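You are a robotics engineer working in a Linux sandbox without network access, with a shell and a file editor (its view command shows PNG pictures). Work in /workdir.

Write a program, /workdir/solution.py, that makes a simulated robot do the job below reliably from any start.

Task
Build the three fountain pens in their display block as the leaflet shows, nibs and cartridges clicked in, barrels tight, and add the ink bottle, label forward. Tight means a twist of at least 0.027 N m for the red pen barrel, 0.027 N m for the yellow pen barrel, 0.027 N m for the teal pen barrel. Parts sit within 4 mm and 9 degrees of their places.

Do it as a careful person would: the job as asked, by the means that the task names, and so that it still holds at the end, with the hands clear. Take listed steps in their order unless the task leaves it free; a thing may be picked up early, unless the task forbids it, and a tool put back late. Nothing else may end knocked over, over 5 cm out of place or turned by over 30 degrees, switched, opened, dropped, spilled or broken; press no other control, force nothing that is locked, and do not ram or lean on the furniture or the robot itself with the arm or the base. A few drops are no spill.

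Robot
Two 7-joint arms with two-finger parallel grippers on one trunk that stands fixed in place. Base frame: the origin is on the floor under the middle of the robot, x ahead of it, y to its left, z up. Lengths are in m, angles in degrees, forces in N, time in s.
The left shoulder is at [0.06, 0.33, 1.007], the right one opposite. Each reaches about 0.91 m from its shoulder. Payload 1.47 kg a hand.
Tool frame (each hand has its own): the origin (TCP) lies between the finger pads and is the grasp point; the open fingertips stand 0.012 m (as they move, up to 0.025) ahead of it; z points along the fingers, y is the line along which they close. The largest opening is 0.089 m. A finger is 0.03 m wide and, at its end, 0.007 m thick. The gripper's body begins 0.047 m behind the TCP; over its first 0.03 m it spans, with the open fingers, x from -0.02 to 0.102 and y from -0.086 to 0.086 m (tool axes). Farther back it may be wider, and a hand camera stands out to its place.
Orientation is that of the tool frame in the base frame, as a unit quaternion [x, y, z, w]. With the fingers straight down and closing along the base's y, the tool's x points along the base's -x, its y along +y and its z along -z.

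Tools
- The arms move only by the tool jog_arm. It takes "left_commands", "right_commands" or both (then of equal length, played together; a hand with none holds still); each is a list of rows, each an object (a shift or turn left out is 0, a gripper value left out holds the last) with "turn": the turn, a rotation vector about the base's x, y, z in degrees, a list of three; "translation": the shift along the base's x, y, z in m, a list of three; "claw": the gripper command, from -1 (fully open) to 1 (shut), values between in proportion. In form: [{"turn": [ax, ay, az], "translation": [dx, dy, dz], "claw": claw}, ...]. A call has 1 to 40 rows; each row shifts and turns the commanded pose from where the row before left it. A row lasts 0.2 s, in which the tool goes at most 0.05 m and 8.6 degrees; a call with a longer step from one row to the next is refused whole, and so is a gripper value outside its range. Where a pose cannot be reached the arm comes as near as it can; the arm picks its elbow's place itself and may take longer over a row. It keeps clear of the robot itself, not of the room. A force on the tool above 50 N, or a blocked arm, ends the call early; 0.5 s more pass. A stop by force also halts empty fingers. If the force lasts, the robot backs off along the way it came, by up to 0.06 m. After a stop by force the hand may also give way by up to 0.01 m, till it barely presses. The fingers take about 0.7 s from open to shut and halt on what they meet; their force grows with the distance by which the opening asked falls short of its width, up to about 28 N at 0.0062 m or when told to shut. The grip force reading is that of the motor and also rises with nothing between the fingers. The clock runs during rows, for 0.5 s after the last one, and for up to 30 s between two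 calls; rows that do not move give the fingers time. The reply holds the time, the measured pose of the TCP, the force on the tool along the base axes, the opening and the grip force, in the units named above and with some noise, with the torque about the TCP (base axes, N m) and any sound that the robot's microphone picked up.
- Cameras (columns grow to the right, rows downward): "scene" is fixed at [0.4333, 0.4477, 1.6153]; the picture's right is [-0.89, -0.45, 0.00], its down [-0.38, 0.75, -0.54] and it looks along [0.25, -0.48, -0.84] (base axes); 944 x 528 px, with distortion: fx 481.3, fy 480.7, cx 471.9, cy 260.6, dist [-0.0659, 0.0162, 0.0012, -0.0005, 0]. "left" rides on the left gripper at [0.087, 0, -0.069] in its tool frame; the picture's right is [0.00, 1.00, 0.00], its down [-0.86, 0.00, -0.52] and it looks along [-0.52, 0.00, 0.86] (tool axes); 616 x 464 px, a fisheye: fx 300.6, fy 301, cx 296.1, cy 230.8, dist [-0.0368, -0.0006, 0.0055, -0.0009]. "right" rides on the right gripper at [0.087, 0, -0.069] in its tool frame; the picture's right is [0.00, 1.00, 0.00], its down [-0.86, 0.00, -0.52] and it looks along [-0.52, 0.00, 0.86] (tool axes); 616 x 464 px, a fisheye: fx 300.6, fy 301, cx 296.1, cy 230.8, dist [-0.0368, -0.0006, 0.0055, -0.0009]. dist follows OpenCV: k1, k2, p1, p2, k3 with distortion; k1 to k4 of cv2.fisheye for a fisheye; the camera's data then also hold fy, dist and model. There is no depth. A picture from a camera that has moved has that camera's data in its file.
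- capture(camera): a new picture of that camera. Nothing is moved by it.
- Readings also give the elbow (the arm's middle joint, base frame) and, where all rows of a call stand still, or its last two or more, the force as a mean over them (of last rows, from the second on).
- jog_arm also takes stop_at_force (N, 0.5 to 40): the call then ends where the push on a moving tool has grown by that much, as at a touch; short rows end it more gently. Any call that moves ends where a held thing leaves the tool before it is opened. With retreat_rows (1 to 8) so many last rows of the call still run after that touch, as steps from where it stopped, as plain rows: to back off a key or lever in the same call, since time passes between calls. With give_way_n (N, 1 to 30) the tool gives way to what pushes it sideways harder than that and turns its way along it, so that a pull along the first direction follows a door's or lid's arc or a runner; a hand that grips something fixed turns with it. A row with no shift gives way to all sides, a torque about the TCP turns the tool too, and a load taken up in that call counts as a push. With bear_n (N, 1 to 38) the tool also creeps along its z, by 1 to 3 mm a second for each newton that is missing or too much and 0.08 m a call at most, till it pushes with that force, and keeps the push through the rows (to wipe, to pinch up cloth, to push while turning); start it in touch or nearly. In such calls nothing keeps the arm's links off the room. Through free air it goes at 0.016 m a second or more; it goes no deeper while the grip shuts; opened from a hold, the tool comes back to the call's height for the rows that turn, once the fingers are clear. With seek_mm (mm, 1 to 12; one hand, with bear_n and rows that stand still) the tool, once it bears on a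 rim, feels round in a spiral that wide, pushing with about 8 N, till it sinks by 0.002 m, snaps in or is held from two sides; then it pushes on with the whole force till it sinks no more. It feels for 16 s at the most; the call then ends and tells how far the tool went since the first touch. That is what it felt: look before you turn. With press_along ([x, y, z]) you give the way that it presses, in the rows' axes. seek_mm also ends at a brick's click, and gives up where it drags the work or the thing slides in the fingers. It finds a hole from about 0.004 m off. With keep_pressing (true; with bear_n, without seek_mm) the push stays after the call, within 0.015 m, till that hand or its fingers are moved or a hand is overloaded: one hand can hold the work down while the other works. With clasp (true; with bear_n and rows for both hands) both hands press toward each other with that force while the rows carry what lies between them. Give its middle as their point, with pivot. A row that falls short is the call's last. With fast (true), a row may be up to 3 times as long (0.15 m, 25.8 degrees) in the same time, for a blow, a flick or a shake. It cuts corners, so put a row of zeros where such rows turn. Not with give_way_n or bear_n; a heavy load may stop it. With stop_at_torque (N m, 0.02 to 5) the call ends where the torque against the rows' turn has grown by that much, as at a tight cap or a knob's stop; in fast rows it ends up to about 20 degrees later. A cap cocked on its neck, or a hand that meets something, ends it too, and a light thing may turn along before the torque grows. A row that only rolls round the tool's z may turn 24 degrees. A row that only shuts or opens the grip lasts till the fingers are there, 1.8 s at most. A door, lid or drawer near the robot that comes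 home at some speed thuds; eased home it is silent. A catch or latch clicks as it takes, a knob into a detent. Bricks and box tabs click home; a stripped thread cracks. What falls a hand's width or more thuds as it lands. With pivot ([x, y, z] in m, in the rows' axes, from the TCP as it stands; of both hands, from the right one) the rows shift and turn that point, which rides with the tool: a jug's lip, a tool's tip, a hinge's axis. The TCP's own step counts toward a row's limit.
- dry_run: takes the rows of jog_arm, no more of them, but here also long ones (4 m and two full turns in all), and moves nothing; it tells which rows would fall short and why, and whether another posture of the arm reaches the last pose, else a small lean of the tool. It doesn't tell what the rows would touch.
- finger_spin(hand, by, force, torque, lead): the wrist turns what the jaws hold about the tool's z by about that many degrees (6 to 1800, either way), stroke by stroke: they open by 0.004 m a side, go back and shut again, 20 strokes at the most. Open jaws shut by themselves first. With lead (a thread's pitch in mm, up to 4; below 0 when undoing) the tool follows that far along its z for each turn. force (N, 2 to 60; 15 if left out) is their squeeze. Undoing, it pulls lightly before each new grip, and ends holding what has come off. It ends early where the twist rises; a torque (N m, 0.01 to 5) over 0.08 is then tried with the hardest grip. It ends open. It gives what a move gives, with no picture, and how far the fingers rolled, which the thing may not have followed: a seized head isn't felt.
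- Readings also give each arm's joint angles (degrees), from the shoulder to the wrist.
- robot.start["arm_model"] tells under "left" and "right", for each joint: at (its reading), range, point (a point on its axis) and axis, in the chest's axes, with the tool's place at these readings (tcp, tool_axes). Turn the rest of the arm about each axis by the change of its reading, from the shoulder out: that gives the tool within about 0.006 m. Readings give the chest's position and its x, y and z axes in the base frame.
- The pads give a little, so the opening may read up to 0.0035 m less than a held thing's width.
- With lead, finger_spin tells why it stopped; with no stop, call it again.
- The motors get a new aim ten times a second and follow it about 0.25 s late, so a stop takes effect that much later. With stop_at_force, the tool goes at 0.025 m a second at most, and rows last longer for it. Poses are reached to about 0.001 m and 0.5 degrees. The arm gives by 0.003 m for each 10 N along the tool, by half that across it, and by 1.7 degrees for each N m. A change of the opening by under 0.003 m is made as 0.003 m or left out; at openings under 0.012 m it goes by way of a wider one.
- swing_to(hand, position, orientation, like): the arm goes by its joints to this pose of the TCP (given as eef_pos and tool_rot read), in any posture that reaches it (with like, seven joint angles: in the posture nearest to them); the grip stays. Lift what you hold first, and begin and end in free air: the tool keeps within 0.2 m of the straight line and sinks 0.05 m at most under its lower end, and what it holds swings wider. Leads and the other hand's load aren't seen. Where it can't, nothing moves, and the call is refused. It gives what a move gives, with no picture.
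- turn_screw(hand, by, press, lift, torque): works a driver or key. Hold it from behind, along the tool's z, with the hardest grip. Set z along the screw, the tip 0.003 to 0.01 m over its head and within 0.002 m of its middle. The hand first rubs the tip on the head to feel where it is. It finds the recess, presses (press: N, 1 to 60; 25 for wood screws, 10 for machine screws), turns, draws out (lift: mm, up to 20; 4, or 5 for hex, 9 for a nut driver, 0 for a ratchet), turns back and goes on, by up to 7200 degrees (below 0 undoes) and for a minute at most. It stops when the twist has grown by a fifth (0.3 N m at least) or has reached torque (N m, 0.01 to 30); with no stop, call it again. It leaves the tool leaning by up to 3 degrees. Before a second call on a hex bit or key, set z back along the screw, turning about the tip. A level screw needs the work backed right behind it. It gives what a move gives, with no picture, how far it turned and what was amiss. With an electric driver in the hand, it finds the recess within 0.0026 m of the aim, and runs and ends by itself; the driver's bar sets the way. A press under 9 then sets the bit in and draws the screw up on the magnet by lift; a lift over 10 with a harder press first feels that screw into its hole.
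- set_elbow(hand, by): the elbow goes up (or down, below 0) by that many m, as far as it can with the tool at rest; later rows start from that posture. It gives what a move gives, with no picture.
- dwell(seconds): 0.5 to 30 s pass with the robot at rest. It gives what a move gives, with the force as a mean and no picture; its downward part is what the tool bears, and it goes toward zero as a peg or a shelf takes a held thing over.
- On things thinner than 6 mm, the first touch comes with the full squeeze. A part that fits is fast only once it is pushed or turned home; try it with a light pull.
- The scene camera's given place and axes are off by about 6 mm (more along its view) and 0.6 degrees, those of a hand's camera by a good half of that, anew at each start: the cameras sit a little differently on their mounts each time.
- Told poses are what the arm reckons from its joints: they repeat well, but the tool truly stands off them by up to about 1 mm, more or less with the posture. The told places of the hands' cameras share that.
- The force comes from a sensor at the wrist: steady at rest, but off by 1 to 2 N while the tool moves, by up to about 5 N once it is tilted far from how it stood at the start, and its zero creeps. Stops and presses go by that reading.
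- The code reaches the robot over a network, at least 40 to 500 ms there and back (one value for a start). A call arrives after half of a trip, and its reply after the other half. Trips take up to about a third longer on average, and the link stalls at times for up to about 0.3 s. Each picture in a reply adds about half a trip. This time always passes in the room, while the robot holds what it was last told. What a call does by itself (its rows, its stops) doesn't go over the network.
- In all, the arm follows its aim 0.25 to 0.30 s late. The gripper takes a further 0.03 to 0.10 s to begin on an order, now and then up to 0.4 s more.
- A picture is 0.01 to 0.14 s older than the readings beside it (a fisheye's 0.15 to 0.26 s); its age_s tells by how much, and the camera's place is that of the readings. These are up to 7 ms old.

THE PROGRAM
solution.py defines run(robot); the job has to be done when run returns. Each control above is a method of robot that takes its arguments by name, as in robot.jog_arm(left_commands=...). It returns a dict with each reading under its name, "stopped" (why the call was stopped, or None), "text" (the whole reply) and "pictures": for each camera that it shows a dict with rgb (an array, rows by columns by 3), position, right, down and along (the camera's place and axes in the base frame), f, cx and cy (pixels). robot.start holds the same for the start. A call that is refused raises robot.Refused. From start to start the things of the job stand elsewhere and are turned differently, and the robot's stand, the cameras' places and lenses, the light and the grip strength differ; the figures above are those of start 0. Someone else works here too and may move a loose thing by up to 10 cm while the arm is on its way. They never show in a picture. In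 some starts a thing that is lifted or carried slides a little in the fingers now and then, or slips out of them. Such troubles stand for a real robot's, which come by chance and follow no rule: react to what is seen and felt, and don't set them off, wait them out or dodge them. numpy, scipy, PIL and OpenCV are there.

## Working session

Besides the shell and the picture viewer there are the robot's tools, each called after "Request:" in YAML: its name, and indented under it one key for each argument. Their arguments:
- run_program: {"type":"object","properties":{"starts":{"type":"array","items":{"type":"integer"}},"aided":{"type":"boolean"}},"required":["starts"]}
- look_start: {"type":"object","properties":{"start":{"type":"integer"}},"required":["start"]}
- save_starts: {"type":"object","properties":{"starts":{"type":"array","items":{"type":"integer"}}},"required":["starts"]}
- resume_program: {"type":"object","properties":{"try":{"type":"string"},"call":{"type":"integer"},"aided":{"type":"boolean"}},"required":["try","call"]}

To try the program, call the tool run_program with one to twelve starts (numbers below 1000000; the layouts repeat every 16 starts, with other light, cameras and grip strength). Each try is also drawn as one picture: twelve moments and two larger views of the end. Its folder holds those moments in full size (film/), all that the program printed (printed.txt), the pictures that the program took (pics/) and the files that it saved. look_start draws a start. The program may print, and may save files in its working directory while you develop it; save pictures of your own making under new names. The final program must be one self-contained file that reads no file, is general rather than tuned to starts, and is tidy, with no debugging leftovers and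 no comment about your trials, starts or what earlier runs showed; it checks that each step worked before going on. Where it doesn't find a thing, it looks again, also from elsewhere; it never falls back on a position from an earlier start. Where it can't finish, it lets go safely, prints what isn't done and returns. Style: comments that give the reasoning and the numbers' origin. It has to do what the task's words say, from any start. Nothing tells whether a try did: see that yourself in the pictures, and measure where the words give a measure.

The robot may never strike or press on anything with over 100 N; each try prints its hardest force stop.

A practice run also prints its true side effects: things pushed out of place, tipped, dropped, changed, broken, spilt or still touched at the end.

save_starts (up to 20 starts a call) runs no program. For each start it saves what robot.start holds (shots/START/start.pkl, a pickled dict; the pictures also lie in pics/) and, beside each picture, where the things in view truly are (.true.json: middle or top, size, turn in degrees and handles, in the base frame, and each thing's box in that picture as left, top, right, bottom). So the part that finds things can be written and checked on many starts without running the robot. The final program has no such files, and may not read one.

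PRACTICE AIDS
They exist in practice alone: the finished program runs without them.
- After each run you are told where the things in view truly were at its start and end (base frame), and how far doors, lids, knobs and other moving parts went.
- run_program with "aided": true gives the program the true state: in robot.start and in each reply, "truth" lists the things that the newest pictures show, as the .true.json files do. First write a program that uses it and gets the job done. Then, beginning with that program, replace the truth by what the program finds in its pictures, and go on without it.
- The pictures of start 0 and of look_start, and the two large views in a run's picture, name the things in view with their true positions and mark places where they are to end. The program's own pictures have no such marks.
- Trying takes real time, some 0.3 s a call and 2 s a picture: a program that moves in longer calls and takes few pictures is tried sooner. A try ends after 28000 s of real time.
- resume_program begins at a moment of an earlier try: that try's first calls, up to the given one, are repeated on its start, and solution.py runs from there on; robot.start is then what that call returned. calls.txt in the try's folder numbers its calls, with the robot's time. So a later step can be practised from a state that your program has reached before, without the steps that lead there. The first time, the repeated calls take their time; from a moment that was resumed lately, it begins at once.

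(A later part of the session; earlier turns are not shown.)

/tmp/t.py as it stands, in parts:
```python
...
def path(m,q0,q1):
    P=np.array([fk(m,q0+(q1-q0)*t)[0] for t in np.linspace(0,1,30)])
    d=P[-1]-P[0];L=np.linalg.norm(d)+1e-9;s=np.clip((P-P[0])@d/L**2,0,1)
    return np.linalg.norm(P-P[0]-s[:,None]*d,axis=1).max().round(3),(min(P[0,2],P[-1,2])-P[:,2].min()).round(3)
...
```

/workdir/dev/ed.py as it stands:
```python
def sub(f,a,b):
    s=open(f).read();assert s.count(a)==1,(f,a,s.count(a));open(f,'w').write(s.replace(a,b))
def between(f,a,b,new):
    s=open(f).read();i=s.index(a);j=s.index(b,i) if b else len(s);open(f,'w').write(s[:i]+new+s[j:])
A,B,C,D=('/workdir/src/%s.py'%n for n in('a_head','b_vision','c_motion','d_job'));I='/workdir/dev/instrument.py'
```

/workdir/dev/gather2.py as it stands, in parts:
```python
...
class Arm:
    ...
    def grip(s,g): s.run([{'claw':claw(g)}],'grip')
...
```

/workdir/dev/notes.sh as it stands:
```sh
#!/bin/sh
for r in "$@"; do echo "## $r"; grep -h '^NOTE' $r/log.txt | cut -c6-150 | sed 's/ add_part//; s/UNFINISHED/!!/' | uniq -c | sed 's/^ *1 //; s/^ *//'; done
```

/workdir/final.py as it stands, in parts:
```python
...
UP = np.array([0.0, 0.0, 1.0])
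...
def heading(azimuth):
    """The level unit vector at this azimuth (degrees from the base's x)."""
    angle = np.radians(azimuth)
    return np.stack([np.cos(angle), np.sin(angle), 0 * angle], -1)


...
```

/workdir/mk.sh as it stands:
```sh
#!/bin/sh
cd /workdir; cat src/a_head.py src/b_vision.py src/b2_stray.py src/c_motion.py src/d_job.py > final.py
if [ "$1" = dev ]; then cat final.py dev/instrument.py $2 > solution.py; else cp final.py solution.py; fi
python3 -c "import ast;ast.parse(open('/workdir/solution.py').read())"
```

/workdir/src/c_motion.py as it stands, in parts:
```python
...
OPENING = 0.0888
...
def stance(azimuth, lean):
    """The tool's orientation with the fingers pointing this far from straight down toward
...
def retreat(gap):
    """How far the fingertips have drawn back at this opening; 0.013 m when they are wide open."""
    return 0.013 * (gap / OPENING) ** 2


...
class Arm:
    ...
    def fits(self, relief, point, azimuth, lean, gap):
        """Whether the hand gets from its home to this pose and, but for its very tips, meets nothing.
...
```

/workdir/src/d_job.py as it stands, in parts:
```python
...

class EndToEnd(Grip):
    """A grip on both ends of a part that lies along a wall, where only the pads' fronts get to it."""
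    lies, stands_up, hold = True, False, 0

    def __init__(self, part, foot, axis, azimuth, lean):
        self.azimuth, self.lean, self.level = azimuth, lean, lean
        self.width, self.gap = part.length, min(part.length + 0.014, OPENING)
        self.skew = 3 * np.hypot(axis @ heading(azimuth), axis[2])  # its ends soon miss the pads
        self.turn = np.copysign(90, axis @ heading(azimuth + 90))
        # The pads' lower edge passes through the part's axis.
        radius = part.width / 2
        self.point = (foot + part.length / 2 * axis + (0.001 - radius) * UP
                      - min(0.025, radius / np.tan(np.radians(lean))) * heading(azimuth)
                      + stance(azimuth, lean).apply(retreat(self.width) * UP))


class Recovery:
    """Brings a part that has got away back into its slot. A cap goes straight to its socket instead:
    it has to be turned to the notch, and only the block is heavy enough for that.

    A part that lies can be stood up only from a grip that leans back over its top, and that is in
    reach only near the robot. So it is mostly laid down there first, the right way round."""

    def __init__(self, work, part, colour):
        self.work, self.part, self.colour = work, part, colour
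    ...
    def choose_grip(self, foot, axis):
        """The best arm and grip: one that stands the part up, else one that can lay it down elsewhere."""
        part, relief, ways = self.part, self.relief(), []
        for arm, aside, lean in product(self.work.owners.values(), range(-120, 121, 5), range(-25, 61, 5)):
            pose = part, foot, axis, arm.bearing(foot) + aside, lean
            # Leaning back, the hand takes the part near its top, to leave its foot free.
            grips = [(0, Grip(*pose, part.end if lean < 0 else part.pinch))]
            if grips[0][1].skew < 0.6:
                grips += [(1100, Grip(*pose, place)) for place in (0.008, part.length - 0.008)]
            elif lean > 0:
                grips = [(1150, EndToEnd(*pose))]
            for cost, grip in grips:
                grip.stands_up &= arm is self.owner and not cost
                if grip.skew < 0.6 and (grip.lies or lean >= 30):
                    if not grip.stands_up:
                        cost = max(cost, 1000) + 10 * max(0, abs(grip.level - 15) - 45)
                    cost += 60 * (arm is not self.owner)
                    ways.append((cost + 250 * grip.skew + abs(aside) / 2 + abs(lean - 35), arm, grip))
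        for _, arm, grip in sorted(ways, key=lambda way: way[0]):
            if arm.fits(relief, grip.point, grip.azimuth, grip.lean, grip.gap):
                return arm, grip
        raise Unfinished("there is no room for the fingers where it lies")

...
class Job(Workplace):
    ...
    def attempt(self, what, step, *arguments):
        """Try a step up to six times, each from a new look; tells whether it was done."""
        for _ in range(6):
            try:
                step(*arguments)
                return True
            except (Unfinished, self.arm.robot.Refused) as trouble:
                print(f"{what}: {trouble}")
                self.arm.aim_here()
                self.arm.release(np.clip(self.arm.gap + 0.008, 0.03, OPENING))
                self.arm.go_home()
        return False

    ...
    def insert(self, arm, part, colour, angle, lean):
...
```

```bash
cd /workdir; python3 - <<'E'
import sys;sys.path.insert(0,'dev')
from ed import *
between(D,'class EndToEnd','class Recovery','''class EndToEnd(Grip):
    """A grip on both ends of a part that lies along a wall, where only the pads' edges get to it:
    their front edges if the wall is behind it, else their corners."""
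    lies, stands_up, hold = True, False, 0

    def __init__(self, part, foot, axis, azimuth, lean, wall_behind):
        self.azimuth, self.lean, self.level = azimuth, lean, lean
        self.width, self.gap = part.length, min(part.length + 0.014, OPENING)
        self.skew = 3 * np.hypot(axis @ heading(azimuth), axis[2])  # its ends soon miss the pads
        self.turn = np.copysign(90, axis @ heading(azimuth + 90))
        radius = part.width / 2
        short = min(0.025, radius / np.tan(np.radians(lean))) if wall_behind else radius / 2
        self.point = (foot + part.length / 2 * axis + (0.001 - radius) * UP - short * heading(azimuth)
                      + stance(azimuth, lean).apply(retreat(self.width) * UP))


''')
sub(D,'''                grips = [(1150, EndToEnd(*pose))]
''','''                grips = [(1150, EndToEnd(*pose, wall_behind)) for wall_behind in (True, False)]
''')
sub(D,'''        for _, arm, grip in sorted(ways, key=lambda way: way[0]):
            if arm.fits(relief, grip.point, grip.azimuth, grip.lean, grip.gap):
                return arm, grip
''','''        for narrower, (_, arm, grip) in product((0, 0.005), sorted(ways, key=lambda way: way[0])):
            if arm.fits(relief, grip.point, grip.azimuth, grip.lean, grip.gap - narrower):
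                grip.gap -= narrower
                return arm, grip
''')
sub(D,'''        """Try a step up to six times, each from a new look; tells whether it was done."""
        for _ in range(6):''','''        """Try a step up to eight times, each from a new look; tells whether it was done."""
        for _ in range(8):''')
E
./mk.sh; ls /tmp/res.pkl; time python3 dev/t24.py
```

```text
/tmp/res.pkl
cap {('on Block', 'G'): 4, ('home', True): 2, ('on SteppedRack', 'G'): 3, ('near SteppedRack', 'G'): 2, ('near Block', 'E'): 1, ('open', 'G'): 8, ('near Block', 'G'): 4}
nib {('open', 'G'): 9, ('home', True): 6, ('near Block', 'G'): 3, ('near SteppedRack', False): 1, ('on SteppedRack', 'G'): 2, ('near SteppedRack', 'G'): 2, ('near Block', 'E'): 1}
cartridge {('on Block', False): 1, ('near Block', 'G'): 8, ('open', 'G'): 6, ('on FlatRack', 'G'): 3, ('on Block', 'G'): 2, ('near Block', False): 2, ('near Block', 'E'): 1, ('home', True): 1}
barrel {('open', 'G'): 5, ('on FlatRack', 'G'): 4, ('home', True): 4, ('near Block', 'G'): 6, ('on Block', False): 1, ('floor', None): 2, ('near SteppedRack', 'G'): 1}
start10 58 red cartridge on Block [0.705 0.082 0.772] uv [-0.094 -0.003] rel az 56 tilt 119 from [-0.09  0.  ]
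start11 88 teal barrel on Block [ 0.76  -0.033  0.787] uv [0.015 0.01 ] rel az 25 tilt 107 from [ 0.03 -0.  ]
start4 39 red nib near SteppedRack 28 [0.655 0.145 0.747] uv [ 0.119 -0.016] rel az 62 tilt 93 from [-0.1  -0.04]
start4 63 yellow cartridge near Block 12 [ 0.639 -0.003  0.744] uv [ 0.033 -0.053] rel az 111 tilt 89 from [ 0.02 -0.06]
start4 87 teal barrel floor [ 0.435 -0.13   0.008] uv [ 0.183 -0.241]  from [ 0.06 -0.05]
start7 63 yellow cartridge near Block 11 [ 0.718 -0.043  0.744] uv [ 0.041 -0.051] rel az 92 tilt 97 from [ 0.02 -0.06]
start9 86 teal barrel floor [1.287 0.557 0.008] uv [-0.426  0.67 ]  from [ 0.05 -0.08]
real	0m34.651s
user	1m4.152s
sys	0m3.594s
```

```bash
cd /workdir; ./mk.sh dev; cp -r src src_v4; cat dev/endst.py
```

```text
import pickle,sys,numpy as np
for f in sys.argv[1:]:
    L=pickle.load(open(f+'/log.pkl','rb'));t=L[-1]['truth'];b=t['pen display block'];a=np.radians(b['yaw']);u=np.array([np.cos(a),np.sin(a)]);v=np.array([-u[1],u[0]])
    s=''
    for c,k in (('red',-.09),('yellow',-.03),('teal',.03)):
        for p in ('pen cap','pen barrel'):
            x=t[c+' '+p];d=np.array(x['centre'][:2])-b['centre'][:2]
            s+=' %s(%+.0f,%+.0f t%s y%+.0f)'%(c[0]+p[4],(d@u-k)*1000,d@v*1000,x.get('tilt',0),x['yaw']-b['yaw'] if 'cap' in p else 0)
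    print(f[5:],s)
```

Request:
run_program:
  starts: [75,76,77,78,79,80,81,82,83,84]
  aided: false

```text
start 75: the program ran to its end; ended at 928 s after 471 calls; force stops 0; side effects: none; picture: runs/045_start75/film.png
truly, at the start (base frame, m): pen display block middle [0.749, -0.017, 0.756], turned -93.0 degrees; red pen cap middle [0.742, 0.247, 0.775], turned -74.0 degrees; yellow pen cap middle [0.759, 0.189, 0.775], turned -74.0 degrees; teal pen cap middle [0.725, 0.304, 0.775], turned -74.0 degrees; square ink bottle middle [0.572, -0.232, 0.77], turned -86.0 degrees; red nib unit middle [0.7, 0.172, 0.785], turned -74.0 degrees; red ink cartridge middle [0.675, -0.335, 0.769], turned -96.0 degrees; red pen barrel middle [0.741, -0.282, 0.785], turned -96.0 degrees; yellow nib unit middle [0.666, 0.287, 0.785], turned -74.0 degrees; yellow ink cartridge middle [0.681, -0.275, 0.769], turned -96.0 degrees; yellow pen barrel middle [0.734, -0.342, 0.785], turned -96.0 degrees; teal nib unit middle [0.683, 0.229, 0.785], turned -74.0 degrees; teal ink cartridge middle [0.688, -0.216, 0.769], turned -96.0 degrees; teal pen barrel middle [0.747, -0.222, 0.785], turned -96.0 degrees
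truly, at the end (base frame, m): pen display block middle [0.749, -0.017, 0.756], turned -93.0 degrees; red pen cap middle [0.751, 0.073, 0.781], turned -94.0 degrees; yellow pen cap middle [0.749, 0.013, 0.781], turned -93.0 degrees; teal pen cap middle [0.746, -0.047, 0.781], turned -95.0 degrees; square ink bottle middle [0.745, -0.102, 0.78], turned -93.0 degrees; red nib unit middle [0.752, 0.073, 0.808], turned -94.0 degrees; red pen barrel middle [0.752, 0.073, 0.858], turned -70.0 degrees; yellow nib unit middle [0.75, 0.013, 0.808], turned -96.0 degrees; yellow pen barrel middle [0.75, 0.013, 0.858], turned -71.0 degrees; teal nib unit middle [0.747, -0.047, 0.808], turned -92.0 degrees; teal ink cartridge middle [0.747, -0.047, 0.836], turned -83.0 degrees; teal pen barrel middle [0.747, -0.047, 0.858], turned -83.0 degrees; pen parts rack middle [0.715, 0.237, 0.765], turned -74.0 degrees; pen parts rack middle [0.711, -0.279, 0.75], turned -96.0 degrees
UNFINISHED yellow cap add_part it does not go all the way down
  saw y cap 0.61 [0.747 0.011 0.78 ] az 121 tilt 0
RECOVERED yellow cap in pen
  clip yellow True
UNFINISHED red cap add_part it does not go all the way down
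  saw r cap 0.66 [0.753 0.07  0.781] az 150 tilt 4
RECOVERED red cap in pen
  clip red True Done.

start 76: the program ran to its end; ended at 981 s after 465 calls; force stops 0; side effects: none; picture: runs/045_start76/film.png
truly, at the start (base frame, m): pen display block middle [0.699, -0.007, 0.756], turned -64.0 degrees; red pen cap middle [0.765, 0.283, 0.775], turned -89.0 degrees; yellow pen cap middle [0.765, 0.223, 0.775], turned -89.0 degrees; teal pen cap middle [0.764, 0.343, 0.775], turned -89.0 degrees; square ink bottle middle [0.574, -0.195, 0.77], turned -64.0 degrees; red nib unit middle [0.704, 0.223, 0.785], turned -89.0 degrees; red ink cartridge middle [0.664, -0.343, 0.769], turned -103.0 degrees; red pen barrel middle [0.736, -0.299, 0.785], turned -103.0 degrees; yellow nib unit middle [0.702, 0.343, 0.785], turned -89.0 degrees; yellow ink cartridge middle [0.677, -0.285, 0.769], turned -103.0 degrees; yellow pen barrel middle [0.722, -0.357, 0.785], turned -103.0 degrees; teal nib unit middle [0.703, 0.283, 0.785], turned -89.0 degrees; teal ink cartridge middle [0.691, -0.227, 0.769], turned -103.0 degrees; teal pen barrel middle [0.749, -0.24, 0.785], turned -103.0 degrees; pen parts rack middle [0.706, -0.292, 0.75], turned -103.0 degrees
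truly, at the end (base frame, m): pen display block middle [0.699, -0.007, 0.756], turned -64.0 degrees; red pen cap middle [0.658, 0.073, 0.781], turned -66.0 degrees; yellow pen cap middle [0.684, 0.019, 0.781], turned -66.0 degrees; teal pen cap middle [0.711, -0.035, 0.781], turned -66.0 degrees; square ink bottle middle [0.736, -0.082, 0.78], turned -64.0 degrees; red nib unit middle [0.659, 0.074, 0.808], turned -65.0 degrees; red pen barrel middle [0.659, 0.074, 0.858], turned -73.0 degrees; yellow nib unit middle [0.686, 0.02, 0.808], turned -65.0 degrees; yellow pen barrel middle [0.686, 0.02, 0.858], turned -72.0 degrees; teal nib unit middle [0.712, -0.034, 0.808], turned -67.0 degrees; teal ink cartridge middle [0.712, -0.034, 0.836], turned -89.0 degrees; teal pen barrel middle [0.712, -0.034, 0.858], turned -88.0 degrees; pen parts rack middle [0.706, -0.292, 0.75], turned -103.0 degrees; pen parts rack middle [0.736, 0.283, 0.765], turned -89.0 degrees
UNFINISHED teal cap add_part it does not go all the way down
  saw t cap 0.71 [ 0.713 -0.033  0.781] az 168 tilt 3
RECOVERED teal cap in pen
  clip teal True
UNFINISHED red cap add_part it does not go all the way down
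  saw r cap 0.67 [0.66  0.074 0.781] az -178 tilt 2
RECOVERED red cap in pen
  clip red True Done.

start 77: the program ran to its end; ended at 934 s after 449 calls; force stops 0; side effects: none; picture: runs/045_start77/film.png
truly, at the start (base frame, m): pen display block middle [0.711, -0.015, 0.756], turned -85.0 degrees; red pen cap middle [0.709, 0.289, 0.775], turned -61.0 degrees; yellow pen cap middle [0.738, 0.237, 0.775], turned -61.0 degrees; teal pen cap middle [0.68, 0.341, 0.775], turned -61.0 degrees; square ink bottle middle [0.586, -0.099, 0.77], turned -78.0 degrees; red nib unit middle [0.684, 0.206, 0.785], turned -61.0 degrees; red ink cartridge middle [0.701, -0.328, 0.769], turned -80.0 degrees; red pen barrel middle [0.75, -0.259, 0.785], turned -80.0 degrees; yellow nib unit middle [0.626, 0.311, 0.785], turned -61.0 degrees; yellow ink cartridge middle [0.69, -0.269, 0.769], turned -80.0 degrees; yellow pen barrel middle [0.76, -0.318, 0.785], turned -80.0 degrees; teal nib unit middle [0.655, 0.259, 0.785], turned -61.0 degrees; teal ink cartridge middle [0.68, -0.21, 0.769], turned -80.0 degrees; teal pen barrel middle [0.739, -0.2, 0.785], turned -80.0 degrees; pen parts rack middle [0.684, 0.275, 0.765], turned -61.0 degrees; pen parts rack middle [0.72, -0.264, 0.75], turned -80.0 degrees
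truly, at the end (base frame, m): pen display block middle [0.711, -0.015, 0.756], turned -85.0 degrees; red pen cap middle [0.701, 0.075, 0.781], turned -84.0 degrees; yellow pen cap middle [0.707, 0.015, 0.781], turned -83.0 degrees; teal pen cap middle [0.712, -0.045, 0.781], turned -86.0 degrees; square ink bottle middle [0.718, -0.099, 0.78], turned -85.0 degrees; red nib unit middle [0.703, 0.075, 0.808], turned -84.0 degrees; red pen barrel middle [0.703, 0.075, 0.858], turned -47.0 degrees; yellow nib unit middle [0.708, 0.015, 0.808], turned -65.0 degrees; yellow pen barrel middle [0.708, 0.015, 0.858], turned -49.0 degrees; teal nib unit middle [0.714, -0.045, 0.808], turned -87.0 degrees; teal ink cartridge middle [0.714, -0.045, 0.836], turned -75.0 degrees; teal pen barrel middle [0.714, -0.045, 0.858], turned -70.0 degrees; pen parts rack middle [0.684, 0.275, 0.765], turned -61.0 degrees; pen parts rack middle [0.72, -0.264, 0.75], turned -80.0 degrees
UNFINISHED red cap add_part it does not go all the way down
  saw r cap 0.70 [0.705 0.076 0.781] az 162 tilt 2
RECOVERED red cap in pen
  clip red True Done.

start 78: the program ran to its end; ended at 958 s after 469 calls; force stops 0; side effects: none; picture: runs/045_start78/film.png
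truly, at the start (base frame, m): pen display block middle [0.773, 0.016, 0.756], turned -113.0 degrees; red pen cap middle [0.628, 0.145, 0.775], turned -100.0 degrees; yellow pen cap middle [0.617, 0.086, 0.775], turned -100.0 degrees; teal pen cap middle [0.638, 0.204, 0.775], turned -100.0 degrees; square ink bottle middle [0.548, -0.064, 0.77], turned -80.0 degrees; red nib unit middle [0.557, 0.097, 0.785], turned -100.0 degrees; red ink cartridge middle [0.689, -0.288, 0.769], turned -109.0 degrees; red pen barrel middle [0.765, -0.25, 0.785], turned -109.0 degrees; yellow nib unit middle [0.578, 0.215, 0.785], turned -100.0 degrees; yellow ink cartridge middle [0.708, -0.231, 0.769], turned -109.0 degrees; yellow pen barrel middle [0.746, -0.307, 0.785], turned -109.0 degrees; teal nib unit middle [0.567, 0.156, 0.785], turned -100.0 degrees; teal ink cartridge middle [0.727, -0.174, 0.769], turned -109.0 degrees; teal pen barrel middle [0.784, -0.193, 0.785], turned -109.0 degrees; pen parts rack middle [0.6, 0.15, 0.765], turned -100.0 degrees
truly, at the end (base frame, m): pen display block middle [0.773, 0.016, 0.756], turned -113.0 degrees; red pen cap middle [0.806, 0.1, 0.781], turned -116.0 degrees; yellow pen cap middle [0.783, 0.045, 0.781], turned -113.0 degrees; teal pen cap middle [0.759, -0.01, 0.781], turned -115.0 degrees; square ink bottle middle [0.74, -0.063, 0.78], turned -113.0 degrees; red nib unit middle [0.808, 0.099, 0.808], turned -126.0 degrees; red pen barrel middle [0.808, 0.099, 0.858], turned -91.0 degrees; yellow nib unit middle [0.784, 0.044, 0.808], turned -113.0 degrees; yellow pen barrel middle [0.784, 0.044, 0.858], turned -80.0 degrees; teal nib unit middle [0.76, -0.011, 0.808], turned -116.0 degrees; teal ink cartridge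 middle [0.76, -0.011, 0.836], turned -100.0 degrees; teal pen barrel middle [0.76, -0.011, 0.858], turned -87.0 degrees; pen parts rack middle [0.6, 0.15, 0.765], turned -100.0 degrees; pen parts rack middle [0.736, -0.242, 0.75], turned -108.0 degrees
UNFINISHED yellow cap add_part it does not go all the way down
  saw y cap 0.57 [0.787 0.041 0.781] az 133 tilt 5
RECOVERED yellow cap in pen
  clip yellow True
UNFINISHED red cap add_part it does not go all the way down
  saw r cap 0.66 [0.811 0.097 0.782] az 148 tilt 4
RECOVERED red cap in pen
  clip red True Done.

start 79: the program ran to its end; ended at 1156 s after 483 calls; force stops 0; side effects: none; picture: runs/045_start79/film.png
truly, at the start (base frame, m): pen display block middle [0.762, -0.009, 0.756], turned -65.0 degrees; red pen cap middle [0.622, 0.197, 0.775], turned -94.0 degrees; yellow pen cap middle [0.618, 0.137, 0.775], turned -94.0 degrees; teal pen cap middle [0.627, 0.256, 0.775], turned -94.0 degrees; square ink bottle middle [0.586, -0.255, 0.77], turned -70.0 degrees; red nib unit middle [0.556, 0.142, 0.785], turned -94.0 degrees; red ink cartridge middle [0.668, -0.308, 0.769], turned -110.0 degrees; red pen barrel middle [0.745, -0.273, 0.785], turned -110.0 degrees; yellow nib unit middle [0.566, 0.261, 0.785], turned -94.0 degrees; yellow ink cartridge middle [0.689, -0.252, 0.769], turned -110.0 degrees; yellow pen barrel middle [0.724, -0.329, 0.785], turned -110.0 degrees; teal nib unit middle [0.561, 0.201, 0.785], turned -94.0 degrees; teal ink cartridge middle [0.71, -0.195, 0.769], turned -110.0 degrees; teal pen barrel middle [0.766, -0.216, 0.785], turned -110.0 degrees
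truly, at the end (base frame, m): pen display block middle [0.762, -0.009, 0.756], turned -65.0 degrees; red pen cap middle [0.722, 0.072, 0.781], turned -62.0 degrees; yellow pen cap middle [0.748, 0.017, 0.781], turned -63.0 degrees; teal pen cap middle [0.773, -0.037, 0.781], turned -64.0 degrees; square ink bottle middle [0.799, -0.085, 0.78], turned -65.0 degrees; red nib unit middle [0.723, 0.072, 0.808], turned -61.0 degrees; red pen barrel middle [0.723, 0.072, 0.858], turned -81.0 degrees; yellow nib unit middle [0.749, 0.018, 0.808], turned -62.0 degrees; yellow pen barrel middle [0.749, 0.018, 0.858], turned -80.0 degrees; teal nib unit middle [0.774, -0.036, 0.808], turned -64.0 degrees; teal ink cartridge middle [0.774, -0.036, 0.836], turned -98.0 degrees; teal pen barrel middle [0.774, -0.036, 0.858], turned -96.0 degrees; pen parts rack middle [0.594, 0.199, 0.765], turned -94.0 degrees; pen parts rack middle [0.717, -0.262, 0.75], turned -110.0 degrees
UNFINISHED teal cap add_part it does not go all the way down
  saw t cap 0.73 [ 0.777 -0.035  0.781] az 167 tilt 2
RECOVERED teal cap in pen
  clip teal True
UNFINISHED red cap add_part it does not go all the way down
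  saw r cap 0.70 [0.723 0.073 0.782] az 169 tilt 1
RECOVERED red cap in pen
  clip red True Done.

start 80: the program ran to its end; ended at 1030 s after 486 calls; force stops 0; side effects: none; picture: runs/045_start80/film.png
truly, at the start (base frame, m): pen display block middle [0.775, 0.008, 0.756], turned -94.0 degrees; red pen cap middle [0.712, 0.273, 0.775], turned -105.0 degrees; yellow pen cap middle [0.697, 0.215, 0.775], turned -105.0 degrees; teal pen cap middle [0.727, 0.331, 0.775], turned -105.0 degrees; square ink bottle middle [0.578, -0.17, 0.77], turned -58.0 degrees; red nib unit middle [0.637, 0.231, 0.785], turned -105.0 degrees; red ink cartridge middle [0.705, -0.338, 0.769], turned -84.0 degrees; red pen barrel middle [0.758, -0.272, 0.785], turned -84.0 degrees; yellow nib unit middle [0.668, 0.347, 0.785], turned -105.0 degrees; yellow ink cartridge middle [0.699, -0.278, 0.769], turned -84.0 degrees; yellow pen barrel middle [0.765, -0.331, 0.785], turned -84.0 degrees; teal nib unit middle [0.652, 0.289, 0.785], turned -105.0 degrees; teal ink cartridge middle [0.692, -0.219, 0.769], turned -84.0 degrees; teal pen barrel middle [0.752, -0.212, 0.785], turned -84.0 degrees
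truly, at the end (base frame, m): pen display block middle [0.775, 0.008, 0.756], turned -94.0 degrees; red pen cap middle [0.779, 0.097, 0.781], turned -94.0 degrees; yellow pen cap middle [0.774, 0.038, 0.781], turned -92.0 degrees; teal pen cap middle [0.771, -0.022, 0.781], turned -95.0 degrees; square ink bottle middle [0.77, -0.078, 0.78], turned -94.0 degrees; red nib unit middle [0.781, 0.097, 0.808], turned -95.0 degrees; red pen barrel middle [0.781, 0.097, 0.858], turned -59.0 degrees; yellow nib unit middle [0.776, 0.038, 0.808], turned -96.0 degrees; yellow pen barrel middle [0.776, 0.038, 0.858], turned -57.0 degrees; teal nib unit middle [0.772, -0.022, 0.808], turned -91.0 degrees; teal ink cartridge middle [0.772, -0.022, 0.836], turned -68.0 degrees; teal pen barrel middle [0.772, -0.022, 0.858], turned -66.0 degrees; pen parts rack middle [0.684, 0.28, 0.765], turned -105.0 degrees; pen parts rack middle [0.729, -0.276, 0.75], turned -83.0 degrees
UNFINISHED teal cap add_part it does not go all the way down
  saw t cap 0.69 [ 0.773 -0.024  0.78 ] az 175 tilt 3
RECOVERED teal cap in pen
  clip teal True
UNFINISHED yellow cap add_part it does not go all the way down
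  saw y cap 0.62 [0.777 0.037 0.781] az -170 tilt 2
RECOVERED yellow cap in pen
  clip yellow True
UNFINISHED red cap add_part it does not go all the way down
  saw r cap 0.67 [0.781 0.098 0.782] az -175 tilt 3
RECOVERED red cap in pen
  clip red True Done.

start 81: the program ran to its end; ended at 1304 s after 620 calls; force stops 0; side effects: none; picture: runs/045_start81/film.png
truly, at the start (base frame, m): pen display block middle [0.791, -0.009, 0.756], turned -78.0 degrees; red pen cap middle [0.643, 0.234, 0.775], turned -103.0 degrees; yellow pen cap middle [0.63, 0.176, 0.775], turned -103.0 degrees; teal pen cap middle [0.657, 0.292, 0.775], turned -103.0 degrees; square ink bottle middle [0.607, -0.105, 0.77], turned -72.0 degrees; red nib unit middle [0.57, 0.19, 0.785], turned -103.0 degrees; red ink cartridge middle [0.671, -0.316, 0.769], turned -85.0 degrees; red pen barrel middle [0.725, -0.251, 0.785], turned -85.0 degrees; yellow nib unit middle [0.597, 0.306, 0.785], turned -103.0 degrees; yellow ink cartridge middle [0.666, -0.256, 0.769], turned -85.0 degrees; yellow pen barrel middle [0.731, -0.311, 0.785], turned -85.0 degrees; teal nib unit middle [0.583, 0.248, 0.785], turned -103.0 degrees; teal ink cartridge middle [0.661, -0.196, 0.769], turned -85.0 degrees; teal pen barrel middle [0.72, -0.191, 0.785], turned -85.0 degrees; pen parts rack middle [0.615, 0.241, 0.765], turned -103.0 degrees; pen parts rack middle [0.696, -0.254, 0.75], turned -85.0 degrees
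truly, at the end (base frame, m): pen display block middle [0.791, -0.009, 0.756], turned -78.0 degrees; red pen cap middle [0.772, 0.079, 0.781], turned -77.0 degrees; yellow pen cap middle [0.784, 0.02, 0.781], turned -76.0 degrees; teal pen cap middle [0.796, -0.038, 0.781], turned -80.0 degrees; square ink bottle middle [0.807, -0.091, 0.78], turned -79.0 degrees; red nib unit middle [0.773, 0.08, 0.808], turned -78.0 degrees; red pen barrel middle [0.773, 0.08, 0.858], turned -80.0 degrees; yellow nib unit middle [0.785, 0.021, 0.808], turned -77.0 degrees; yellow pen barrel middle [0.785, 0.021, 0.858], turned -46.0 degrees; teal nib unit middle [0.797, -0.038, 0.808], turned -81.0 degrees; teal ink cartridge middle [0.797, -0.038, 0.836], turned 154.0 degrees; teal pen barrel middle [0.797, -0.038, 0.858], turned -79.0 degrees; pen parts rack middle [0.615, 0.24, 0.765], turned -103.0 degrees; pen parts rack middle [0.696, -0.253, 0.75], turned -85.0 degrees
UNFINISHED teal cap add_part it does not go all the way down
  saw t cap 0.71 [ 0.798 -0.037  0.781] az -146 tilt 2
RECOVERED teal cap in pen
  clip teal True
UNFINISHED yellow cap add_part it does not go all the way down
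  saw y cap 0.56 [0.788 0.019 0.783] az 156 tilt 5
RECOVERED yellow cap in pen
  clip yellow True
UNFINISHED red cap add_part it does not go all the way down
  saw r cap 0.67 [0.774 0.078 0.781] az 145 tilt 4
RECOVERED red cap in pen
  clip red True
UNFINISHED teal cartridge add_part stopped in row 12 (right hand): the held thing left the tool; the commanded pose is now the measured one
  saw t cartridge 0.34 [ 0.804 -0.092  0.765] az 58 tilt 122 Done.

start 82: the program ran to its end; ended at 875 s after 438 calls; force stops 0; side effects: none; picture: runs/045_start82/film.png
truly, at the start (base frame, m): pen display block middle [0.689, -0.001, 0.756], turned -69.0 degrees; red pen cap middle [0.737, 0.28, 0.775], turned -98.0 degrees; yellow pen cap middle [0.729, 0.221, 0.775], turned -98.0 degrees; teal pen cap middle [0.745, 0.34, 0.775], turned -98.0 degrees; square ink bottle middle [0.581, -0.23, 0.77], turned -47.0 degrees; red nib unit middle [0.668, 0.229, 0.785], turned -98.0 degrees; red ink cartridge middle [0.704, -0.331, 0.769], turned -114.0 degrees; red pen barrel middle [0.784, -0.301, 0.785], turned -114.0 degrees; yellow nib unit middle [0.684, 0.348, 0.785], turned -98.0 degrees; yellow ink cartridge middle [0.729, -0.276, 0.769], turned -114.0 degrees; yellow pen barrel middle [0.759, -0.355, 0.785], turned -114.0 degrees; teal nib unit middle [0.676, 0.288, 0.785], turned -98.0 degrees; teal ink cartridge middle [0.754, -0.221, 0.769], turned -114.0 degrees; teal pen barrel middle [0.808, -0.246, 0.785], turned -114.0 degrees; pack of birthday cards middle [0.566, -0.87, 0.95], turned -90.0 degrees; pack of birthday cards middle [0.7, -0.736, 0.95], turned -180.0 degrees
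truly, at the end (base frame, m): pen display block middle [0.689, -0.001, 0.756], turned -69.0 degrees; red pen cap middle [0.655, 0.082, 0.781], turned -70.0 degrees; yellow pen cap middle [0.677, 0.027, 0.781], turned -69.0 degrees; teal pen cap middle [0.698, -0.03, 0.781], turned -68.0 degrees; square ink bottle middle [0.721, -0.079, 0.78], turned -69.0 degrees; red nib unit middle [0.657, 0.083, 0.808], turned -70.0 degrees; red pen barrel middle [0.657, 0.083, 0.858], turned -81.0 degrees; yellow nib unit middle [0.679, 0.027, 0.808], turned -71.0 degrees; yellow pen barrel middle [0.679, 0.027, 0.858], turned -79.0 degrees; teal nib unit middle [0.7, -0.029, 0.808], turned -67.0 degrees; teal ink cartridge middle [0.7, -0.029, 0.836], turned -113.0 degrees; teal pen barrel middle [0.7, -0.029, 0.858], turned -93.0 degrees; pen parts rack middle [0.709, 0.284, 0.765], turned -98.0 degrees; pen parts rack middle [0.756, -0.289, 0.75], turned -114.0 degrees
UNFINISHED red cap add_part it does not go all the way down
  saw r cap 0.68 [0.659 0.082 0.782] az 158 tilt 3
RECOVERED red cap in pen
  clip red True Done.

start 83: the program ran to its end; ended at 1024 s after 468 calls; force stops 0; side effects: none; picture: runs/045_start83/film.png
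truly, at the start (base frame, m): pen display block middle [0.739, 0.003, 0.756], turned -63.0 degrees; red pen cap middle [0.726, 0.285, 0.775], turned -57.0 degrees; yellow pen cap middle [0.759, 0.235, 0.775], turned -57.0 degrees; teal pen cap middle [0.694, 0.335, 0.775], turned -57.0 degrees; square ink bottle middle [0.555, -0.118, 0.77], turned -89.0 degrees; red nib unit middle [0.707, 0.201, 0.785], turned -57.0 degrees; red ink cartridge middle [0.67, -0.33, 0.769], turned -120.0 degrees; red pen barrel middle [0.752, -0.308, 0.785], turned -120.0 degrees; yellow nib unit middle [0.642, 0.302, 0.785], turned -57.0 degrees; yellow ink cartridge middle [0.7, -0.278, 0.769], turned -120.0 degrees; yellow pen barrel middle [0.722, -0.36, 0.785], turned -120.0 degrees; teal nib unit middle [0.674, 0.252, 0.785], turned -57.0 degrees; teal ink cartridge middle [0.729, -0.226, 0.769], turned -120.0 degrees; teal pen barrel middle [0.781, -0.256, 0.785], turned -120.0 degrees; pack of birthday cards middle [0.566, -0.87, 0.95], turned -90.0 degrees; pack of birthday cards middle [0.7, -0.737, 0.95], turned 180.0 degrees
truly, at the end (base frame, m): pen display block middle [0.739, 0.003, 0.756], turned -63.0 degrees; red pen cap middle [0.697, 0.083, 0.781], turned -61.0 degrees; yellow pen cap middle [0.725, 0.029, 0.781], turned -65.0 degrees; teal pen cap middle [0.751, -0.025, 0.781], turned -62.0 degrees; square ink bottle middle [0.777, -0.073, 0.78], turned -64.0 degrees; red nib unit middle [0.698, 0.083, 0.808], turned -62.0 degrees; red pen barrel middle [0.698, 0.083, 0.858], turned -106.0 degrees; yellow nib unit middle [0.726, 0.029, 0.808], turned -66.0 degrees; yellow pen barrel middle [0.726, 0.029, 0.858], turned -91.0 degrees; teal nib unit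 middle [0.752, -0.024, 0.808], turned -62.0 degrees; teal ink cartridge middle [0.752, -0.024, 0.836], turned -103.0 degrees; teal pen barrel middle [0.752, -0.024, 0.858], turned -102.0 degrees; pen parts rack middle [0.702, 0.269, 0.765], turned -57.0 degrees; pen parts rack middle [0.726, -0.293, 0.75], turned -120.0 degrees
UNFINISHED teal cap add_part it does not go all the way down
  saw t cap 0.71 [ 0.754 -0.025  0.78 ] az -171 tilt 2
RECOVERED teal cap in pen
  clip teal True
UNFINISHED yellow cap add_part it does not go all the way down
  saw y cap 0.62 [0.727 0.03  0.781] az -119 tilt 0
RECOVERED yellow cap in pen
  clip yellow True Done.

start 84: the program ran to its end; ended at 1142 s after 546 calls; force stops 0; side effects: none; picture: runs/045_start84/film.png
truly, at the start (base frame, m): pen display block middle [0.696, 0.024, 0.756], turned -96.0 degrees; red pen cap middle [0.705, 0.262, 0.775], turned -93.0 degrees; yellow pen cap middle [0.702, 0.202, 0.775], turned -93.0 degrees; teal pen cap middle [0.707, 0.322, 0.775], turned -93.0 degrees; square ink bottle middle [0.574, -0.187, 0.77], turned -55.0 degrees; red nib unit middle [0.64, 0.205, 0.785], turned -93.0 degrees; red ink cartridge middle [0.729, -0.305, 0.769], turned -99.0 degrees; red pen barrel middle [0.798, -0.255, 0.785], turned -99.0 degrees; yellow nib unit middle [0.646, 0.325, 0.785], turned -93.0 degrees; yellow ink cartridge middle [0.739, -0.245, 0.769], turned -99.0 degrees; yellow pen barrel middle [0.788, -0.314, 0.785], turned -99.0 degrees; teal nib unit middle [0.643, 0.265, 0.785], turned -93.0 degrees; teal ink cartridge middle [0.748, -0.186, 0.769], turned -99.0 degrees; teal pen barrel middle [0.807, -0.196, 0.785], turned -99.0 degrees; pen parts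 rack middle [0.768, -0.25, 0.75], turned -99.0 degrees
truly, at the end (base frame, m): pen display block middle [0.696, 0.024, 0.756], turned -96.0 degrees; red pen cap middle [0.704, 0.114, 0.781], turned -90.0 degrees; yellow pen cap middle [0.697, 0.054, 0.781], turned -94.0 degrees; teal pen cap middle [0.691, -0.006, 0.781], turned -97.0 degrees; square ink bottle middle [0.686, -0.061, 0.78], turned -97.0 degrees; red nib unit middle [0.706, 0.114, 0.808], turned -88.0 degrees; red pen barrel middle [0.706, 0.114, 0.858], turned -62.0 degrees; yellow nib unit middle [0.698, 0.054, 0.808], turned -93.0 degrees; yellow pen barrel middle [0.698, 0.054, 0.858], turned -64.0 degrees; teal nib unit middle [0.692, -0.006, 0.808], turned -97.0 degrees; teal ink cartridge middle [0.692, -0.006, 0.836], turned -174.0 degrees; teal pen barrel middle [0.692, -0.006, 0.858], turned -83.0 degrees; pen parts rack middle [0.676, 0.263, 0.765], turned -93.0 degrees; pen parts rack middle [0.768, -0.253, 0.75], turned -99.0 degrees
UNFINISHED teal cap add_part it does not go all the way down
  saw t cap 0.69 [ 0.693 -0.007  0.78 ] az 160 tilt 2
RECOVERED teal cap in pen
  clip teal True
UNFINISHED yellow cap add_part it does not go all the way down
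  saw y cap 0.56 [0.7   0.052 0.78 ] az 127 tilt 5
RECOVERED yellow cap in pen
  clip yellow True
UNFINISHED red cap add_part it does not go all the way down
  saw r cap 0.67 [0.706 0.112 0.782] az 138 tilt 4
RECOVERED red cap in pen
  clip red True
UNFINISHED teal cartridge add_part stopped in row 13 (right hand): the held thing left the tool; the commanded pose is now the measured one
  saw t cartridge 0.78 [ 0.595 -0.025  0.744] az 141 tilt 91 Done.
```

```bash
cd /workdir; for s in 75 80 84; do grep -B3 -h "NOTE UNFINISHED.*all the way" runs/045_start$s/log.txt | grep -v "^--" | cut -c1-150 | sed 's/^.*fetch//' ; done | head -24; dev/notes.sh runs/045_start81 runs/045_start84 | grep -v "cap\|clip"
```

```text
  LOC 20 Block True [ 0.7467 -0.0185 -2.6165] err 
/insert l 92.8 p [0.7482 0.0119 0.826 ] foot 0.7800 e [ 0.1  0.4 -0. ] F [-0.3, -0.3, -0.2] M [0.04, 0.0, 0.05] g 0.0167 28.0 q [25 46  
/insert/peck/feel l 94.5 p [0.7481 0.0119 0.813 ] foot 0.7670 e [-0.   0.4 15. ] F [0.0, 0.3, -0.2] M [0.02, 0.02, 0.01] g 0.0167 28.8 q
NOTE UNFINISHED yellow cap add_part it does not go all the way down
  LOC 32 Block True [ 0.746  -0.0194 -2.6776] err 
/insert l 164.3 p [0.7511 0.0701 0.8267] foot 0.7812 e [ 0.9 -0.4  1.2] F [0.0, 0.2, 0.5] M [-0.01, 0.08, -0.01] g 0.0163 27.9 q [17 42 
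/insert/peck/feel l 166.1 p [0.751  0.0707 0.8136] foot 0.7681 e [ 0.6  0.3 16.1] F [-0.1, 0.8, 0.7] M [0.08, 0.08, 0.01] g 0.0163 27.9 
NOTE UNFINISHED red cap add_part it does not go all the way down
  LOC 16 Block True [ 0.7749  0.0076 -3.8309] err 
/insert l 76.1 p [ 0.7733 -0.0221  0.8255] foot 0.7800 e [0.4 0.1 0. ] F [0.5, 0.9, -1.8] M [-0.17, -0.04, -0.06] g 0.0168 27.7 q [ 35  
/insert/peck/feel l 77.9 p [ 0.773  -0.0223  0.8125] foot 0.7670 e [-0.  -0.1 15. ] F [0.3, 1.2, -1.0] M [-0.18, 0.05, -0.1] g 0.0168 28
NOTE UNFINISHED teal cap add_part it does not go all the way down
  LOC 27 Block True [ 0.7748  0.0084 -3.8446] err 
/insert l 155.1 p [0.7772 0.0384 0.8257] foot 0.7802 e [0.3 0.  0.2] F [0.2, 1.1, -1.1] M [-0.18, -0.05, -0.08] g 0.0168 28.0 q [ 31  51
/insert/peck/feel l 157.0 p [0.7765 0.0379 0.8125] foot 0.7670 e [-0.4 -0.4 15. ] F [0.3, 0.8, -0.5] M [-0.23, 0.04, -0.11] g 0.0168 27.
NOTE UNFINISHED yellow cap add_part it does not go all the way down
  LOC 38 Block True [ 0.7745  0.0075 -3.8322] err 
/insert l 229.2 p [0.7803 0.097  0.8252] foot 0.7796 e [-0.3 -0.2 -0.4] F [0.1, 1.1, -1.2] M [-0.17, -0.06, -0.09] g 0.0165 27.9 q [ 27 
/insert/peck/feel l 231.0 p [0.7803 0.0971 0.8128] foot 0.7672 e [-0.2 -0.1 15.2] F [0.1, 1.6, -0.7] M [-0.15, 0.01, -0.1] g 0.0165 28.0
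NOTE UNFINISHED red cap add_part it does not go all the way down
  LOC 16 Block True [ 0.6929  0.0222 -6.2306] err 
/insert l 71.4 p [ 0.6891 -0.0079  0.8263] foot 0.7800 e [-0.6 -0.3  0. ] F [0.1, -0.1, -0.1] M [0.03, 0.03, 0.0] g 0.0168 26.9 q [ 37  
/insert/peck/feel l 73.4 p [ 0.6897 -0.0068  0.8094] foot 0.7631 e [ 0.3  0.9 11.1] F [0.2, 0.7, -0.4] M [0.05, 0.02, -0.01] g 0.0168 28
NOTE UNFINISHED teal cap add_part it does not go all the way down
## runs/045_start81
!! teal cartridge stopped in row 12 (right hand): the held thing left the tool; the commanded pose is now the measured one
saw t cartridge 0.34 [ 0.804 -0.092  0.765] az 58 tilt 122
saw t cartridge 0.50 [ 0.65  -0.14   0.745] az -75 tilt 92
saw t cartridge 0.67 [ 0.652 -0.14   0.743] az -75 tilt 89
Grip r aside 85 lean 15 skew 0.00 lev 15
saw t cartridge 0.78 [ 0.59  -0.295  0.744] az -88 tilt 88
Grip r aside -95 lean -20 skew 0.00 up 68
saw t cartridge 0.75 [ 0.661 -0.195  0.768] az 115 tilt 1
RECOVERED teal cartridge in slot
## runs/045_start84
!! teal cartridge stopped in row 13 (right hand): the held thing left the tool; the commanded pose is now the measured one
saw t cartridge 0.78 [ 0.595 -0.025  0.744] az 141 tilt 91
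Grip r aside 115 lean -25 skew 0.01 up 66
saw t cartridge 0.75 [ 0.749 -0.19   0.77 ] az -169 tilt 3
RECOVERED teal cartridge in slot
```

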